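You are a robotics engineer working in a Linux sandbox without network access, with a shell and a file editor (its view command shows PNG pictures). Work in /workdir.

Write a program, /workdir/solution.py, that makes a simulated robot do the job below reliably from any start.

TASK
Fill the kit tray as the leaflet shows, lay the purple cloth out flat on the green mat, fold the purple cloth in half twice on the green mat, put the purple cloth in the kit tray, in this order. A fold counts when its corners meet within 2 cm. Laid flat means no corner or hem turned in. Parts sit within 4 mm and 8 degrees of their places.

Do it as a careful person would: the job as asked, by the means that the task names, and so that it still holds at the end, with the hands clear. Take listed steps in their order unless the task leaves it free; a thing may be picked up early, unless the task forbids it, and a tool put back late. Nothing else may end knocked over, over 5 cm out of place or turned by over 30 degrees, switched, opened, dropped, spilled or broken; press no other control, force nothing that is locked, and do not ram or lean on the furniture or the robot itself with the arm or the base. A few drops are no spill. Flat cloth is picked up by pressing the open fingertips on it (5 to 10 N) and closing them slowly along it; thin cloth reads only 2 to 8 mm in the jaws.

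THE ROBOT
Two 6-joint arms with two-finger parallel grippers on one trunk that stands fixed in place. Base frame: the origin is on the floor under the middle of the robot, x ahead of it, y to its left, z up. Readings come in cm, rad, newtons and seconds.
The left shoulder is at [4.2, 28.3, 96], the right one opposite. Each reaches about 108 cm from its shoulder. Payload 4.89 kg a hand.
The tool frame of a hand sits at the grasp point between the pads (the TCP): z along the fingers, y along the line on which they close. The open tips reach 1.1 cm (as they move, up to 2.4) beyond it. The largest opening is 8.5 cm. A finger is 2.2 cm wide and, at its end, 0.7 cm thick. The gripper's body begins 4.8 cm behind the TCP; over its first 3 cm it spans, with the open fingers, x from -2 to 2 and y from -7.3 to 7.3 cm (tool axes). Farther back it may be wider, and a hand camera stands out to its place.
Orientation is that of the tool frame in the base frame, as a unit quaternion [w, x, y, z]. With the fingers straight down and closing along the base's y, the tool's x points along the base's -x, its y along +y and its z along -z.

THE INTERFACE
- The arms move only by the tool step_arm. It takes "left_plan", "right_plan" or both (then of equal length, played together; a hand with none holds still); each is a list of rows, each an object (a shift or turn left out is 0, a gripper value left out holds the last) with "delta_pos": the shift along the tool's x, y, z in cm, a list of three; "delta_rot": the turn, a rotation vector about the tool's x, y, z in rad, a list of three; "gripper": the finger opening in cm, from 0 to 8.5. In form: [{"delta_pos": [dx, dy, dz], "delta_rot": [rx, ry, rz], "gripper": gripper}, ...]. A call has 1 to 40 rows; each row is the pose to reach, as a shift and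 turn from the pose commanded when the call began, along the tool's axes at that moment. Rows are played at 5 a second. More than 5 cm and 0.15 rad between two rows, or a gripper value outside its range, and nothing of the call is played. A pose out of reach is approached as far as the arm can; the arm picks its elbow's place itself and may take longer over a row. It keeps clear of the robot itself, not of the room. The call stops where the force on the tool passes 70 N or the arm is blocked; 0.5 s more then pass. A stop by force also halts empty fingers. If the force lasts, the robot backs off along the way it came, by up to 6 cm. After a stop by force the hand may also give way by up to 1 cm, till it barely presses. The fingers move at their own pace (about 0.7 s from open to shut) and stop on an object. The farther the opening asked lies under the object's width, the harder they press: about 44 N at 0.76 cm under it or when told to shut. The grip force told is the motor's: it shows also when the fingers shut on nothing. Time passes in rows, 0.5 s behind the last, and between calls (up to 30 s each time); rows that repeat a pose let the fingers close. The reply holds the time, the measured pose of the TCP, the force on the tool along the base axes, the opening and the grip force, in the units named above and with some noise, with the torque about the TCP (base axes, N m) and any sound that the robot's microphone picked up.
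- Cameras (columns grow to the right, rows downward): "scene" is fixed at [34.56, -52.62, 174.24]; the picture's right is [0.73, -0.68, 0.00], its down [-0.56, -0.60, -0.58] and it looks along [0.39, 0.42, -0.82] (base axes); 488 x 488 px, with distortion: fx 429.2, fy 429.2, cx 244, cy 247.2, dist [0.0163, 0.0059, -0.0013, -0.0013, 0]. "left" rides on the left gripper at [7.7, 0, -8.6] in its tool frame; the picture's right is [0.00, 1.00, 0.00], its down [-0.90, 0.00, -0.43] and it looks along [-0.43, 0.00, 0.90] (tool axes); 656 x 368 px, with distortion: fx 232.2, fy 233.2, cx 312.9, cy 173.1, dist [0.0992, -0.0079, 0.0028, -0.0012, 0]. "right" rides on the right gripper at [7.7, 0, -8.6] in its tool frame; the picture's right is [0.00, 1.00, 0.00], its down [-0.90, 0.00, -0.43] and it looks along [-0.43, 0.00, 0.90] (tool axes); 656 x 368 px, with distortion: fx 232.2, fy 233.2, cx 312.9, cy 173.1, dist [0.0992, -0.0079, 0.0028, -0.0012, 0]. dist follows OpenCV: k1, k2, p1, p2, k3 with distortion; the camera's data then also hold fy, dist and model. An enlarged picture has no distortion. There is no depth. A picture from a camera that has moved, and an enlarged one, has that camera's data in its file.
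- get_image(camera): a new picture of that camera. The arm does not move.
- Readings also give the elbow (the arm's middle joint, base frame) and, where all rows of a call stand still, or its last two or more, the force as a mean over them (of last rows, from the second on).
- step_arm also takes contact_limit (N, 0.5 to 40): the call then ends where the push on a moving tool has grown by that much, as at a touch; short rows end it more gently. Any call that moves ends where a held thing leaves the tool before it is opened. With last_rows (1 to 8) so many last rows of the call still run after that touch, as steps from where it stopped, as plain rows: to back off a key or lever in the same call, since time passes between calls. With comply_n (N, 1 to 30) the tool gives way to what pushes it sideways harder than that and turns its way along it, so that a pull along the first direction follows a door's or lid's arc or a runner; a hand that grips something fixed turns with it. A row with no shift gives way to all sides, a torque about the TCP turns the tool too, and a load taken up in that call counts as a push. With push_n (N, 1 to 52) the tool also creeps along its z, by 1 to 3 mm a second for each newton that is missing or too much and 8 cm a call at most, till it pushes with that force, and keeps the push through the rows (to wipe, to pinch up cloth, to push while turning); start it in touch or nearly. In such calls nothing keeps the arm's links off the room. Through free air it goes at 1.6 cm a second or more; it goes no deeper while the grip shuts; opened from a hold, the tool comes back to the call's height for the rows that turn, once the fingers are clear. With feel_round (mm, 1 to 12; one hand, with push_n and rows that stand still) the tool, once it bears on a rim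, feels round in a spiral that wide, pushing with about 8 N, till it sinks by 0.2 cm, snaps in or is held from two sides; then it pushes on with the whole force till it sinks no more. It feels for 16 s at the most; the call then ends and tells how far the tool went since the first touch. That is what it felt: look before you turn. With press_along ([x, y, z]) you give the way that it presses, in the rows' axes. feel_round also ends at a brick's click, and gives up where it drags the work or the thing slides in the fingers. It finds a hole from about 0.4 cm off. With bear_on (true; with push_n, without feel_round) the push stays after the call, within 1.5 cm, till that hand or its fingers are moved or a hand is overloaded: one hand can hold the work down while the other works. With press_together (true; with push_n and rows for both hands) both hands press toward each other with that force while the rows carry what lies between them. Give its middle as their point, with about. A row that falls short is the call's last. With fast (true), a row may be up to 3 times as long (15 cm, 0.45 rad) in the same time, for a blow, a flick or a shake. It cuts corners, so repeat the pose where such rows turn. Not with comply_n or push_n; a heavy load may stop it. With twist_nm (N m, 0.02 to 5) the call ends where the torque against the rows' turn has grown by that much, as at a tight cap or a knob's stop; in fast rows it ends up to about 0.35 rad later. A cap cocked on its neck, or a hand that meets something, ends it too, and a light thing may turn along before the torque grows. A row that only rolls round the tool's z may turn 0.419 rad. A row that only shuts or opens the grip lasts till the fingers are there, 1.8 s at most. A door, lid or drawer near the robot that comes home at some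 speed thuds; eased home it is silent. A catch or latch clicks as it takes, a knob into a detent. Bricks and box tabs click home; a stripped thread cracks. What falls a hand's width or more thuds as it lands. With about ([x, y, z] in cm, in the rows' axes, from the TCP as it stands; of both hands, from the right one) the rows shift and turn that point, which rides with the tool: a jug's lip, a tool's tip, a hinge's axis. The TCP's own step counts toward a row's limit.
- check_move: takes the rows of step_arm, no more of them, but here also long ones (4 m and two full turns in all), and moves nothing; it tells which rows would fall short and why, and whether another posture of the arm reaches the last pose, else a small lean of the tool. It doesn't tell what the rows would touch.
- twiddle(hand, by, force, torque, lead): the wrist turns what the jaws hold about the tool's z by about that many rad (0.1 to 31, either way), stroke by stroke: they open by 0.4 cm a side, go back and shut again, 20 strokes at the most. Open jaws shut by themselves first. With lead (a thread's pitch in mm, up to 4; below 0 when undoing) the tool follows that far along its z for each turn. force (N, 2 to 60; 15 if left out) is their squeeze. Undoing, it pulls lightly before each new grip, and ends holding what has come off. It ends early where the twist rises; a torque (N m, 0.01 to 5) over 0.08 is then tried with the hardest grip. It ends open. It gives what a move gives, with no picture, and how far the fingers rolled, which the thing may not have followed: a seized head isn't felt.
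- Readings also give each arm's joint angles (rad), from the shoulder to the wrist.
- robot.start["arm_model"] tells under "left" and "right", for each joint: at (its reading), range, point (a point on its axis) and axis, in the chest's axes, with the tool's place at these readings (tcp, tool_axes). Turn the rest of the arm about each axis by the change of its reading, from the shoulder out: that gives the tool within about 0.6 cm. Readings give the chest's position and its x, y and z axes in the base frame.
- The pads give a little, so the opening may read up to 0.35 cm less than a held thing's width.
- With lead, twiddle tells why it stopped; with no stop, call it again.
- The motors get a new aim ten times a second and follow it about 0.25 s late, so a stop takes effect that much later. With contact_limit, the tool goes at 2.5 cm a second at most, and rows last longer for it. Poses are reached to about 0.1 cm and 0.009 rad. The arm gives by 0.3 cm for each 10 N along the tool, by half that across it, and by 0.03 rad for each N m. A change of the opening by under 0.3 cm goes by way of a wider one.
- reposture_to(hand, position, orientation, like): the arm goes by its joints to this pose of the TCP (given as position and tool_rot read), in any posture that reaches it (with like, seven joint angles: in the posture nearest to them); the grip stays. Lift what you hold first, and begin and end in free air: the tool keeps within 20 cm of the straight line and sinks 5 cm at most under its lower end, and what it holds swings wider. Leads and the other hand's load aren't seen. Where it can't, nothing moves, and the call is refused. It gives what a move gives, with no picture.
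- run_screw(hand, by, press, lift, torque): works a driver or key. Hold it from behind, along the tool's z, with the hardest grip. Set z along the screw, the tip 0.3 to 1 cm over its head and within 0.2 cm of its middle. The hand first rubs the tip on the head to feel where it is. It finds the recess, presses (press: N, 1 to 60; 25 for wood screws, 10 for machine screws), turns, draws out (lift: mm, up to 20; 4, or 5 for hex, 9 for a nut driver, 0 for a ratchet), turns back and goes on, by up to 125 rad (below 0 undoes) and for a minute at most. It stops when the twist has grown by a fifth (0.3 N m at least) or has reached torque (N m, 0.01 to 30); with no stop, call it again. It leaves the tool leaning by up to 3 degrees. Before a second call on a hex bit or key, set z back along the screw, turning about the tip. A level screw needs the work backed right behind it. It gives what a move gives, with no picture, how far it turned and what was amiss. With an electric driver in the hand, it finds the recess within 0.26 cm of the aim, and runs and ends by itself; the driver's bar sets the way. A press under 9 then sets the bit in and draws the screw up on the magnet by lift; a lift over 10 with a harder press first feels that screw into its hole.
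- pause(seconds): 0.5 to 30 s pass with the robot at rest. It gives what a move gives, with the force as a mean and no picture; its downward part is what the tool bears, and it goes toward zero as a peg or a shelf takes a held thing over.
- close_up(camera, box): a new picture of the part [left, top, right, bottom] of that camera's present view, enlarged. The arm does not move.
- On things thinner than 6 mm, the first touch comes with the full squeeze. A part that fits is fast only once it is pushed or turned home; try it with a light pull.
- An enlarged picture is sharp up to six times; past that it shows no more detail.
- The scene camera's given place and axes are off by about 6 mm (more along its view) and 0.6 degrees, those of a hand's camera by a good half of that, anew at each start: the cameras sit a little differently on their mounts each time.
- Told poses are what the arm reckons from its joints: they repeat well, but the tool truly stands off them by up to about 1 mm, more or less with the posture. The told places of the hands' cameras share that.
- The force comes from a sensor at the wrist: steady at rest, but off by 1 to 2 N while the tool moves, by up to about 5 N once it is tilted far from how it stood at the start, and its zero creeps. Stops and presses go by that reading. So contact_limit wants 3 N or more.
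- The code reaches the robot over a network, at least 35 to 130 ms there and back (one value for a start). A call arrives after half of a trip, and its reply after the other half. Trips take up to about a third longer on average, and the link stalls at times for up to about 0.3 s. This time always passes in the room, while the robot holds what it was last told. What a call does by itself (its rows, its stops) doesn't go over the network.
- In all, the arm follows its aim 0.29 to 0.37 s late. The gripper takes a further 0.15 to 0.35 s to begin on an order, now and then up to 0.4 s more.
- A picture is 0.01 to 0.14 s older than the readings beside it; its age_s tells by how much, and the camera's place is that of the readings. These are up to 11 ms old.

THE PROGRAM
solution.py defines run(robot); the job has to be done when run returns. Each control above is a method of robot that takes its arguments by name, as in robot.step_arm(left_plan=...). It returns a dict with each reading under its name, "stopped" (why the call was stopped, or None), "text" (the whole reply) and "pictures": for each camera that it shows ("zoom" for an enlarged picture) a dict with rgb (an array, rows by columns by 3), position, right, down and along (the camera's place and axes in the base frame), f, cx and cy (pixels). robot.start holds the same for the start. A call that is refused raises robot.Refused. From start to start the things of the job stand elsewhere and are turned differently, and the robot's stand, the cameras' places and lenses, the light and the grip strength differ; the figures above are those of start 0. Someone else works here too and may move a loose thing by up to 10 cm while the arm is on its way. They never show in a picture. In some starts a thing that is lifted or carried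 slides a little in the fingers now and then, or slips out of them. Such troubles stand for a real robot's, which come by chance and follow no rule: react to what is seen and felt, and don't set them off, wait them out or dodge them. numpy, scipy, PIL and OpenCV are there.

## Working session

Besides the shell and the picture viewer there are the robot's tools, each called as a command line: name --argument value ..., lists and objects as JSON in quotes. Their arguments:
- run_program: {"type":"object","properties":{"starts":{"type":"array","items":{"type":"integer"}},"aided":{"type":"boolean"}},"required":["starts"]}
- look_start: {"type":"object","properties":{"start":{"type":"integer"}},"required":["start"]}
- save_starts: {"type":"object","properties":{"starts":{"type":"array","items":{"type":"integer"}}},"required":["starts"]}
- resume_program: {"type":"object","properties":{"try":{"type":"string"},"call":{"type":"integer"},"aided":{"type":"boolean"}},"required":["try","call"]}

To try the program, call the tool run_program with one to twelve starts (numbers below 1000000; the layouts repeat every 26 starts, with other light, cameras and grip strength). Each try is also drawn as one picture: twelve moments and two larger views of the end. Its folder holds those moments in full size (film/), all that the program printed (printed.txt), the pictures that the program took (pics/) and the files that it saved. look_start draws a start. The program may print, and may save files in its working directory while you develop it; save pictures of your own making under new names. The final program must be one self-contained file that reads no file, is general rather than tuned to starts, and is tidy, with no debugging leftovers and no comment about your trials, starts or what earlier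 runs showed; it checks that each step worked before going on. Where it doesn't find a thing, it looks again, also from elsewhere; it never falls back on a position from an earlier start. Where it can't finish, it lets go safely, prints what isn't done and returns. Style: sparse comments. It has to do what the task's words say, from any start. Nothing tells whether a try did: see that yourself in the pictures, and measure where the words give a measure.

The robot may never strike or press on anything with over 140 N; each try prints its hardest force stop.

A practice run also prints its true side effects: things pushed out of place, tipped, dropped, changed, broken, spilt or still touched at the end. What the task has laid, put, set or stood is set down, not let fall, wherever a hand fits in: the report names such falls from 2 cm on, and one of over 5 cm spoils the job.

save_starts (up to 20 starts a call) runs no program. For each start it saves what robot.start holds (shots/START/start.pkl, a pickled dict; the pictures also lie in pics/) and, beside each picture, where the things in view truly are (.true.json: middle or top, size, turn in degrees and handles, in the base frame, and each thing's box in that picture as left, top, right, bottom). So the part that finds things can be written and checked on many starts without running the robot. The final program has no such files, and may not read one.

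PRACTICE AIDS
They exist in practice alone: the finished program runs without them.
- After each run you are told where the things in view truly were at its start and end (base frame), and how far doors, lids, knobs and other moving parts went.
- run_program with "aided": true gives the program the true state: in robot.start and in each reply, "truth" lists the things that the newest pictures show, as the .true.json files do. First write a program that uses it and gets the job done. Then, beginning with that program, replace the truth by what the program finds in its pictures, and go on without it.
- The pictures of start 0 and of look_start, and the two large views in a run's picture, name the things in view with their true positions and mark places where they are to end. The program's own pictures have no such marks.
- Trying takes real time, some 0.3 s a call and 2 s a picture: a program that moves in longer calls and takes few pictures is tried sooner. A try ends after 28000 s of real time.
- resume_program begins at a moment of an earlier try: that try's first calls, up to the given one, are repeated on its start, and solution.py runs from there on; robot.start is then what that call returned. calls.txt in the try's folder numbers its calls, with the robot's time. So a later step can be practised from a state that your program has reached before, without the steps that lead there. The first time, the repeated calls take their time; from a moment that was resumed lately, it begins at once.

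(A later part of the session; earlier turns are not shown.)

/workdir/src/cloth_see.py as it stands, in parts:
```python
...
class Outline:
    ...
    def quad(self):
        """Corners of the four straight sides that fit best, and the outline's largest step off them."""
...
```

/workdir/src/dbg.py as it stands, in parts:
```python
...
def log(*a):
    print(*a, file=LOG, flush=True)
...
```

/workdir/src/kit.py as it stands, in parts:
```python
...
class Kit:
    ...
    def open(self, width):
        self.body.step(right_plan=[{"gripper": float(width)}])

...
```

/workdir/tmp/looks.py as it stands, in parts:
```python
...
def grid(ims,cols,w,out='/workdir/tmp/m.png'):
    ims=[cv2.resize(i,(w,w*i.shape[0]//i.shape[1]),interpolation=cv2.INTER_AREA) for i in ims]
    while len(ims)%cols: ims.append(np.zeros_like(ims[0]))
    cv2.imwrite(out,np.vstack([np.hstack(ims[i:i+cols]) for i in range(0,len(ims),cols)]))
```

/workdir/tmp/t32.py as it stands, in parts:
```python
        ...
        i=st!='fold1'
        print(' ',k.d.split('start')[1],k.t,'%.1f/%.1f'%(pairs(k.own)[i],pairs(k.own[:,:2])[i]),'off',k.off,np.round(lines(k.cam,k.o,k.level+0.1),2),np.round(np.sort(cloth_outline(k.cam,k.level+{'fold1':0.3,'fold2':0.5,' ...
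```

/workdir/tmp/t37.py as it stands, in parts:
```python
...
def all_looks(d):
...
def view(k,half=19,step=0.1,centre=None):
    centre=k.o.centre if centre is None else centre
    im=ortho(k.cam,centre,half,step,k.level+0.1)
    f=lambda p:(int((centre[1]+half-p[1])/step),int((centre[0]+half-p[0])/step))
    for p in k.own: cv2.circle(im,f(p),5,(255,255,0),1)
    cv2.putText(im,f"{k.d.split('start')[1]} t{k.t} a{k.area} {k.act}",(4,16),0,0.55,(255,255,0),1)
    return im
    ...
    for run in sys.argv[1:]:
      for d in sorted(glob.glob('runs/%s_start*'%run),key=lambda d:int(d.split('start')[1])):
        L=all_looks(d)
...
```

```bash
cd /workdir; cat > tmp/t39.py <<'EOF'
import sys; sys.path.insert(0,'/workdir/tmp')
from t37 import *
ims=[]
for s,ts in eval(sys.argv[2]):
    L=all_looks(f'runs/{sys.argv[1]}_start{s}')
    ims+=[view(k) for k in L if ts[0]<=k.t<=ts[1]]
print(len(ims)); grid(ims[:20],5,320,'/workdir/tmp/m.png',0.75)
EOF
python3 - <<'EOF'
import re
for s in (64,69,71):
    print(s,[(int(m[1]),m[2]) for l in open(f'/workdir/runs/061_start{s}/log.txt') if (m:=re.match(r'\[ *\d+\| *(\d+)\] look \[\[.*?\]\] (\S+)',l))])
EOF
```

```text
64 [(279, '0.26'), (307, '0.38'), (356, '0.34'), (386, '0.36'), (427, '0.37'), (467, '0.5'), (514, '0.93'), (528, '0.93'), (544, '0.86'), (559, '0.95'), (590, '0.95'), (604, '0.86'), (619, '0.97'), (681, '0.69'), (697, '0.91'), (712, '0.86'), (727, '0.96'), (743, '0.86'), (758, '0.95'), (791, '0.39'), (814, '0.52'), (840, '0.43'), (878, '0.3'), (930, '0.4'), (968, '0.39'), (1007, '0.62'), (1054, '0.64'), (1070, '0.86'), (1086, '0.87'), (1101, '0.98'), (1138, '0.51'), (1169, '0.33'), (1223, '0.38'), (1251, '0.43')]
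69 [(276, '0.26'), (332, '0.28'), (374, '0.64'), (391, '0.79'), (427, '0.85'), (442, '0.79'), (458, '0.98'), (497, '0.5'), (522, '0.36'), (558, '0.42'), (598, '0.32'), (640, '0.41'), (677, '0.29'), (728, '0.62'), (786, '0.85'), (801, '0.8'), (817, '0.98'), (832, '0.52'), (848, '0.52'), (875, '0.41'), (928, '0.25'), (995, '0.48'), (1011, '0.51'), (1048, '0.9'), (1065, '0.85'), (1081, '0.94'), (1126, '0.96'), (1175, '0.87'), (1190, '0.82'), (1206, '0.94'), (1222, '0.87'), (1237, '0.95'), (1280, '0.91')]
71 [(413, '0.21'), (449, '0.33'), (489, '0.39'), (528, '0.33'), (572, '0.3'), (608, '0.35'), (648, '0.38'), (701, '0.4'), (761, '0.45'), (791, '0.32'), (842, '0.39'), (882, '0.35'), (942, '0.62'), (960, '0.82'), (978, '0.78'), (994, '0.84'), (1030, '0.65'), (1046, '0.84'), (1064, '0.74'), (1081, '0.84'), (1099, '0.74'), (1115, '0.85'), (1153, '0.86'), (1169, '0.87'), (1186, '0.97'), (1223, '0.5'), (1294, '0.27')]
```

```bash
cd /workdir; python3 tmp/t39.py 061 "[(64,(758,791)),(64,(1138,1138)),(69,(497,497)),(69,(817,832)),(69,(1081,1126)),(69,(1206,1280)),(71,(960,1115))]"; grep -A4 " 781\] ironed" runs/061_start64/log.txt | cut -c1-200; awk '$2>779 && $2<792' runs/061_start64/calls.txt;  awk '$2>824 && $2<833' runs/061_start69/calls.txt; ls runs/061_start64/film | head -20
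```

```text
21
[ 1666|  781] ironed [43. 11.]  | l p[98.5, 23.9, 76.2] F[-0.8, -1.4, 6.0] o6.77 g2.2
   op IRON
[ 1696|  791] look [[69.4, -17.1, 60.7], [73.5, -4.0, 74.3], [76.7, -20.2, 74.1], [70.1, -33.3, 74.4]] 0.39 77.4 area 340 off 2.55 sides [23.63, 16.86, 30.45, 13.86] flaws [1.55, 1.84, 2.11, 2.25] 
[ 1757|  808] slid [28. 31.] 9  | l p[95.1, 11.5, 75.7] F[-2.6, 0.5, 9.1] o8.03 g4.2
[ 1768|  814] look [[79.3, 7.2, 74.3], [101.5, 24.2, 74.3], [103.9, 8.5, 74.3], [92.1, -8.7, 74.1]] 0.52 78.2 area 454 off 1.73 sides [29.85, 21.81, 23.45, 17.12] flaws [1.02, 0.89, 1.22, 2.41] 
439 780.8 s step_arm
440 781.9 s step_arm
441 783.2 s step_arm
442 786.4 s step_arm
443 788.9 s step_arm
444 788.9 s get_image
445 790.6 s step_arm
446 790.7 s get_image
447 790.8 s close_up
434 826.5 s step_arm
435 827.6 s step_arm
436 828.9 s step_arm
437 829.8 s step_arm
438 832.0 s step_arm
439 832.1 s get_image
440 832.2 s close_up
00_0s.png
01_46s.png
02_92s.png
03_147s.png
04_211s.png
05_302s.png
06_418s.png
07_582s.png
08_760s.png
09_945s.png
10_1107s.png
11_1290s.png
```

View /workdir/tmp/m.png

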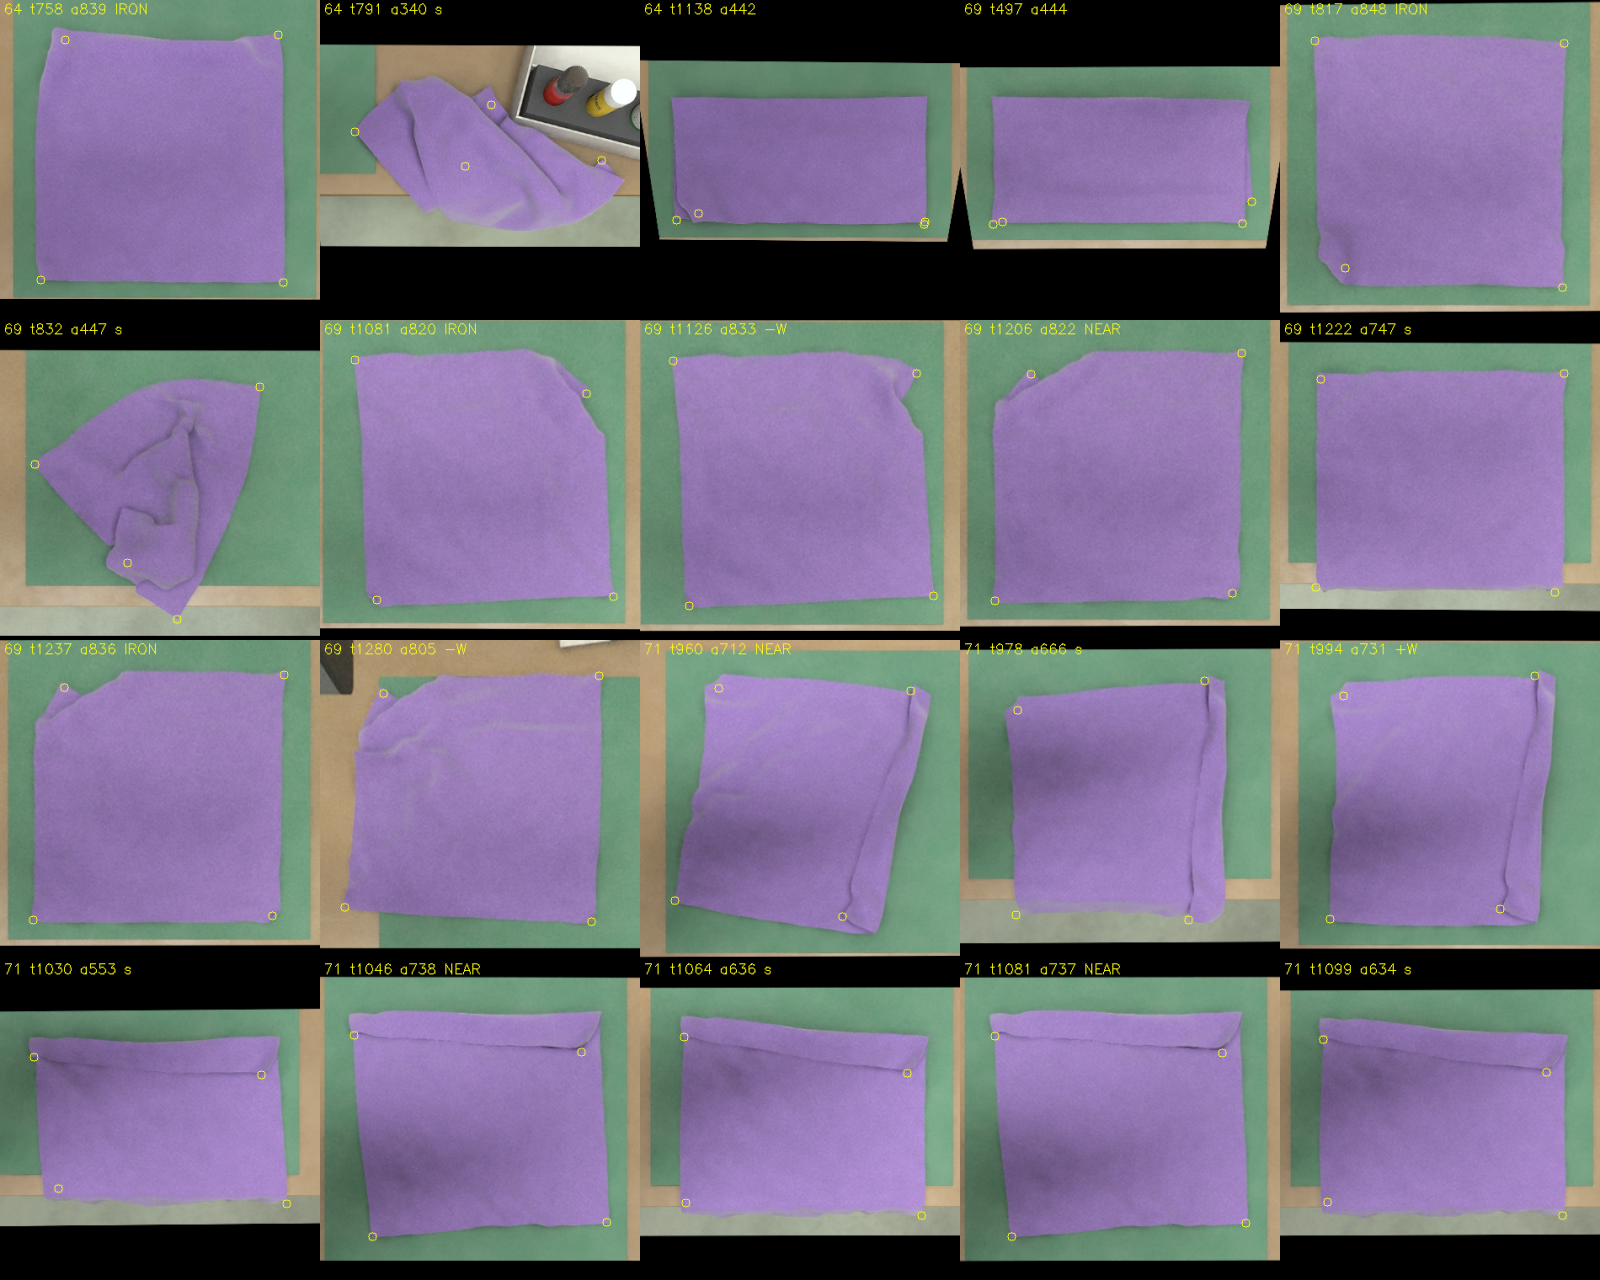

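```bash
cd /workdir; cat > tmp/t40.py <<'EOF'
import sys; sys.path.insert(0,'/workdir/tmp')
from t37 import *
def four(k):
    q=k.o.quad()[0]; out=[]
    for sx,sy in ((1,1),(1,-1),(-1,1),(-1,-1)):
        j=np.argmax((q-q.mean(0))@[sx,sy]); c=k.own[np.argmin(np.linalg.norm(k.own[:,:2]-q[j],axis=1)+(5*(k.own[:,2]<73.6) if sx>0 else 0))]
        e=np.linalg.norm(c[:2]-q[j]); out.append('hang' if c[2]<73.6 else '.' if e<1.0 and c[2]<75.6 else '%.1f/%.1f'%(e,c[2]-74.3))
    return ' '.join('%-8s'%x for x in out)
for run in sys.argv[1:]:
    for d in sorted(glob.glob('runs/%s_start*'%run),key=lambda d:int(d.split('start')[1])):
        L=all_looks(d)
        for p,k,n in zip(L,L[1:],L[2:]):
            if k.act=='s' and k.kind=='look' and n.area>700:
                print(d[5:].replace('start',''),'%4d'%k.t,'%-4s'%p.act,'|',four(p) if p.act=='NEAR' else ' '*35,'|',four(k)[:17],'->',four(n),n.act)
EOF
python3 tmp/t40.py 058 061
```

```text
058_27  384 +W   |                                     | 1.3/1.1  .        -> .        .        .        .        FOLD
058_28  618 NEAR | .        2.6/0.0  .        .        | 1.8/0.0  2.4/0.0  -> 2.0/0.0  3.3/0.0  .        .        IRON
058_28  726 NEAR | 2.5/0.0  4.1/0.0  .        .        | 2.0/0.0  .        -> 2.2/0.0  .        .        .        IRON
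058_28  807 +W   |                                     | 1.7/0.9  2.0/0.1  -> .        3.3/0.0  .        .        NEAR
058_28  838 NEAR | .        3.3/0.0  .        .        | .        .        -> .        .        .        .        FOLD
058_29  575 +W   |                                     | 7.0/0.0  0.5/1.5  -> 8.1/0.0  1.5/0.0  .        3.1/2.2  -n
058_29  690 NEAR | 5.6/1.1  .        1.5/0.0  2.2/2.2  | 1.0/0.0  .        -> 2.6/0.0  .        .        2.0/2.2  IRON
058_29  793 NEAR | .        1.6/2.1  3.3/0.0  .        | .        1.5/2.1  -> .        1.5/2.0  .        .        IRON
058_30  368 +W   |                                     | .        .        -> .        .        .        .        FOLD
058_30  746 NEAR | 3.4/0.0  1.1/0.1  1.6/0.7  1.2/0.0  | 1.8/1.2  .        -> 1.8/1.1  1.3/1.2  .        .        FOLD
058_30 1094 +W   |                                     | 1.1/1.0  2.1/0.0  -> .        2.1/0.0  .        .        NEAR
058_30 1125 NEAR | .        2.1/0.0  .        .        | .        1.8/0.0  -> .        2.2/0.0  .        .        IRON
058_32  391 +W   |                                     | .        .        -> .        .        .        .        FOLD
058_32  684 NEAR | .        .        1.5/0.0  .        | .        .        -> .        .        .        .        IRON
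058_32  984 NEAR | 4.5/0.0  3.8/0.0  1.1/0.4  1.6/0.0  | 2.3/0.0  .        -> 2.6/0.0  .        .        .        IRON
058_32 1088 +W   |                                     | 1.2/0.0  .        -> .        .        .        .        FOLD
058_35  387 NEAR | 5.1/0.0  .        4.6/0.0  .        | 5.2/0.0  .        -> 5.4/0.0  .        4.5/-0.2 .        s
058_35  414 s    |                                     | 5.4/0.0  .        -> 5.5/0.0  .        4.7/0.0  .        +W
058_35  546 NEAR | 6.2/0.0  5.8/0.0  .        .        | .        .        -> .        .        .        hang     s
058_35  571 s    |                                     | .        .        -> .        .        .        .        IRON
058_35  616 IRON |                                     | .        .        -> .        .        .        .        FOLD
058_37  460 NEAR | 2.3/0.0  4.6/0.7  .        1.3/0.0  | .        1.1/0.5  -> .        .        .        .        IRON
058_37  833 +W   |                                     | .        1.5/1.4  -> 1.7/0.0  1.3/1.3  .        .        NEAR
058_37  866 NEAR | 1.7/0.0  1.3/1.3  .        .        | .        .        -> .        .        .        .        IRON
058_37  958 NEAR | .        .        3.6/0.4  .        | .        .        -> .        .        .        .        IRON
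058_37 1005 NEAR | .        .        .        .        | .        .        -> .        .        .        .        FOLD
058_39  653 NEAR | 1.9/1.4  1.9/0.1  .        1.8/0.2  | 1.0/2.0  .        -> 2.4/0.7  1.1/0.0  .        .        NEAR
058_39  682 NEAR | 2.4/0.7  1.1/0.0  .        .        | 0.9/1.8  .        -> 2.7/0.7  1.1/0.0  .        .        IRON
058_39  785 +W   |                                     | .        .        -> 1.8/0.0  .        .        .        FOLD
058_41  427 +W   |                                     | .        .        -> .        4.9/0.0  .        .        NEAR
058_41  459 NEAR | .        4.9/0.0  .        .        | .        .        -> .        .        .        .        FOLD
058_42  453 NEAR | .        .        3.3/0.3  1.3/0.0  | .        .        -> .        .        .        .        FOLD
058_44  499 NEAR | .        1.0/0.5  .        .        | .        .        -> 1.4/0.0  .        .        .        IRON
058_44  610 NEAR | 1.2/0.0  3.7/0.0  2.3/-0.1 .        | .        .        -> 1.1/0.0  .        .        .        IRON
058_47  434 +W   |                                     | 2.6/0.0  1.7/0.1  -> 5.6/0.0  1.4/0.3  .        .        NEAR
058_47  470 NEAR | 5.6/0.0  1.4/0.3  .        .        | 5.3/0.0  .        -> 7.4/0.0  1.9/0.2  .        .        NEAR
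058_47  502 NEAR | 7.4/0.0  1.9/0.2  .        .        | 5.4/0.0  .        -> 7.6/0.0  1.8/0.2  .        .        IRON
058_47  614 NEAR | 6.0/0.0  3.1/0.1  0.3/1.5  1.6/0.6  | 4.2/0.0  .        -> 3.9/1.4  2.1/0.1  .        2.1/1.9  NEAR
058_47  647 NEAR | 3.9/1.4  2.1/0.1  .        2.1/1.9  | 4.4/0.0  .        -> 6.5/1.5  .        .        2.2/1.9  +n
058_47  726 NEAR | 0.3/1.3  2.0/1.4  .        .        | 0.4/1.3  2.3/1.3  -> 0.6/1.4  2.6/1.3  .        .        IRON
061_59  732 +W   |                                     | 1.2/0.0  .        -> .        1.1/0.0  1.5/2.2  .        NEAR
061_59  763 NEAR | .        1.1/0.0  1.5/2.2  .        | .        .        -> .        1.1/0.0  1.4/2.1  .        IRON
061_60  452 +W   |                                     | .        .        -> .        .        .        .        s
061_60  475 s    |                                     | .        .        -> .        .        .        .        FOLD
061_62  457 +W   |                                     | 1.9/0.2  1.1/0.0  -> 4.0/1.0  .        .        .        NEAR
061_62  490 NEAR | 4.0/1.0  .        .        .        | 1.3/0.0  .        -> 2.2/0.0  .        .        .        IRON
061_62  592 NEAR | 2.7/0.0  3.4/0.0  .        4.3/-0.2 | 1.1/0.0  .        -> 1.6/0.0  .        .        .        IRON
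061_64  514 -W   |                                     | 2.8/0.0  2.0/0.0  -> 4.2/0.6  2.6/0.0  .        .        NEAR
061_64  544 NEAR | 4.2/0.6  2.6/0.0  .        .        | 2.7/0.0  .        -> 4.0/0.4  2.9/0.0  .        .        IRON
061_64  604 NEAR | 3.8/0.1  2.0/0.0  .        .        | 2.7/0.0  .        -> 3.7/0.3  2.5/0.0  .        .        +W
061_64  681 +W   |                                     | 2.2/0.0  2.5/0.0  -> 3.6/0.0  2.5/0.0  .        .        NEAR
061_64  712 NEAR | 3.6/0.0  2.5/0.0  .        .        | 2.2/0.0  .        -> 3.3/0.0  1.3/0.0  .        .        NEAR
061_64  743 NEAR | 3.3/0.0  1.3/0.0  .        .        | 2.3/0.0  .        -> 3.2/0.0  1.2/0.0  .        .        IRON
061_64 1054 +W   |                                     | 1.4/0.0  .        -> 3.7/1.2  2.6/1.0  .        .        NEAR
061_64 1086 NEAR | 3.7/1.2  2.6/1.0  .        .        | .        .        -> .        .        .        .        FOLD
061_66  546 NEAR | 4.9/0.0  .        4.1/0.1  3.9/0.0  | .        .        -> .        .        .        .        FOLD
061_69  374 +W   |                                     | 0.1/1.7  8.1/2.7  -> 1.4/0.1  9.2/0.7  .        .        -W
061_69  442 NEAR | .        .        .        4.8/-0.1 | .        .        -> .        .        .        .        FOLD
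061_69  801 NEAR | .        .        .        1.2/0.6  | .        .        -> .        .        3.5/0.0  .        IRON
061_69 1065 NEAR | .        3.4/0.9  1.4/1.3  1.3/1.2  | .        2.0/1.2  -> .        5.0/0.9  1.4/1.1  .        IRON
061_69 1190 NEAR | 1.4/1.1  .        .        2.4/0.0  | .        .        -> 4.2/0.8  1.4/0.7  .        .        NEAR
061_69 1222 NEAR | 4.2/0.8  1.4/0.7  .        .        | 0.8/1.3  .        -> 3.3/1.0  1.1/0.6  .        .        IRON
061_71  942 +W   |                                     | 2.4/0.0  1.6/2.6  -> 1.7/0.0  2.5/1.0  .        4.5/1.7  NEAR
061_71  978 NEAR | 1.7/0.0  2.5/1.0  .        4.5/1.7  | 1.7/0.0  2.3/1.3  -> 1.7/0.0  2.4/1.2  .        4.6/1.6  +W
061_71 1030 +W   |                                     | 2.1/0.5  4.6/2.2  -> 2.8/0.3  5.0/2.3  .        .        NEAR
061_71 1064 NEAR | 2.8/0.3  5.0/2.3  .        .        | 2.5/0.3  4.6/2.2  -> 2.9/0.4  5.0/2.2  .        .        NEAR
061_71 1099 NEAR | 2.9/0.4  5.0/2.2  .        .        | 2.5/0.4  4.6/2.2  -> 2.9/0.4  5.0/2.2  .        .        -W
061_71 1169 NEAR | 1.1/1.1  .        2.0/0.0  2.2/1.4  | .        .        -> .        .        .        .        FOLD
061_72  438 +W   |                                     | .        .        -> .        .        .        .        FOLD
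061_74  503 +W   |                                     | .        2.4/0.0  -> .        2.9/0.0  .        .        NEAR
061_74  534 NEAR | .        2.9/0.0  .        .        | .        1.4/1.1  -> .        1.4/1.1  .        .        FOLD
061_76  571 +W   |                                     | .        .        -> .        .        .        .        FOLD
061_77  410 -W   |                                     | 1.4/1.9  2.2/0.0  -> 1.2/1.5  2.6/0.0  1.4/0.0  .        NEAR
061_77  438 NEAR | 1.2/1.5  2.6/0.0  1.4/0.0  .        | 1.3/1.8  .        -> 1.2/1.5  .        1.0/0.0  .        FOLD
```

```bash
cd /workdir && wc -l src/*.py && cat src/main.py && cat tmp/release.py
```

```text
   293 src/base.py
   462 src/cloth_act.py
   130 src/cloth_see.py
    75 src/dbg.py
   156 src/find.py
   229 src/fold.py
   499 src/kit.py
    35 src/main.py
   226 src/see.py
    20 src/t_cloth.py
    33 src/t_explore.py
    10 src/t_f2.py
    57 src/t_iron.py
    16 src/t_kit.py
    12 src/t_leaf.py
    32 src/t_ply.py
    29 src/t_resume.py
    31 src/t_scoop.py
    20 src/t_side.py
    15 src/t_slide.py
    32 src/t_stow.py
    10 src/t_unfold.py
  2422 total


def stand_back(body, level):
    """Set down what a hand still grips, and take both hands out of the way."""
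    for hand in HANDS:
        if body.state[hand + "_grip_force"] > 5 and body.opening(hand) > 0.03:
            body.go(hand, at(body.p(hand), level + TIP), contact_limit=3)
            body.step(**{hand + "_plan": [{"gripper": min(body.opening(hand) + 2.0, 8.5)}]})
        if body.p(hand)[2] < level + 20:
            body.go(hand, at(body.p(hand), level + 20))
        body.go(hand, REST[hand], down_pose(), speed=24)


def run(robot):
    prepare(robot)  #DBG
    body, kit = Body(robot), None
    undone = ["fill the kit tray", "lay the cloth flat, fold it twice and put it in the tray", "put the tray back and look it over"]
    try:
        kit = Kit(body, *survey(body))
        kit.fill()
        undone.pop(0)
        kit.clear_mat()
        dump_state(body, kit)  #DBG
        folder = Folder(kit)
        folder.finish()
        undone.pop(0)
        kit.put_tray_back()
        undone = [] if folder.in_tray() else ["the purple cloth no longer lies folded in the tray"]
        undone += [f"the {TITLES[name]} is not seen in its hole" for name in kit.missing()]
    except (Stuck, robot.Refused) as trouble:
        print(f"Stopped: {trouble}.")
    if kit is not None:
        stand_back(body, kit.level)
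    print(body.state['time_s'], round(time.time() - T0))  #DBG
    print("Not done: " + "; ".join(undone) + "." if undone else "Done.")
import re,ast,sys,py_compile
parts=[open(f'/workdir/src/{n}.py').read() for n in ('base','see','find','kit','cloth_see','cloth_act','fold','main')]
s=''.join(parts)
s=''.join(l for l in s.splitlines(True) if '#DBG' not in l)
s=re.sub(r"self\.look\('\w+'\)","self.look()",s)
s=s.replace('def look(self, name="look")','def look(self)').replace('def look_closely(self, hand, outline, name)','def look_closely(self, hand, outline)')
s=s.replace('self.look_closely("left", outline, name)','self.look_closely("left", outline)').replace("""self.look_closely("right", outline, 'in tray')""",'self.look_closely("right", outline)')
s=s.replace('''        outline = cloth_outline(camera, self.level + 0.1) or outline
        return outline
''','''        return cloth_outline(camera, self.level + 0.1) or outline
''')
s=s.replace('        self.last = None\n','').replace('        self.last = reply\n','')
s=s.replace('''        self.last = self.robot.get_image(camera=hand)
        camera = Camera(self.last["pictures"][hand], self.gains[hand])''','''        camera = Camera(self.robot.get_image(camera=hand)["pictures"][hand], self.gains[hand])''')
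s=s.replace('''        self.last = self.robot.close_up(camera=hand, box=[int(v) for v in box])
        return Camera(self.last["pictures"]["zoom"], self.gains[hand])''','''        reply = self.robot.close_up(camera=hand, box=[int(v) for v in box])
        return Camera(reply["pictures"]["zoom"], self.gains[hand])''')
s=s.replace('''        place = fit_block([camera], place, spans=spans) if name == "block" else fit_part(camera, place, name, up_to, spans)
        return place
''','''        return fit_block([camera], place, spans=spans) if name == "block" else fit_part(camera, place, name, up_to, spans)
''')
s=re.sub(r'\n{3,}(    def )',r'\n\n\1',s)
s=re.sub(r'\n{4,}','\n\n\n',s)
s='"""Fills the kit tray, spreads the purple cloth on the green mat, folds it twice and puts it in the tray."""\n'+s
for word in ('truth','self.last','DBG',' log(','say(','open(\'','STOP_ON','LIMIT','time.time'):
    assert word not in s,word
open('/workdir/solution.py','w').write(s); py_compile.compile('/workdir/solution.py',doraise=True)
tree=ast.parse(s)
names=[n.name for n in ast.walk(tree) if isinstance(n,(ast.FunctionDef,ast.ClassDef))]+[t.id for n in tree.body if isinstance(n,ast.Assign) for x in n.targets for t in ast.walk(x) if isinstance(t,ast.Name)]
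print('unused:',[n for n in names if len(re.findall(r'\b'+n+r'\b',s))<2], len(s.splitlines()),'lines')
```

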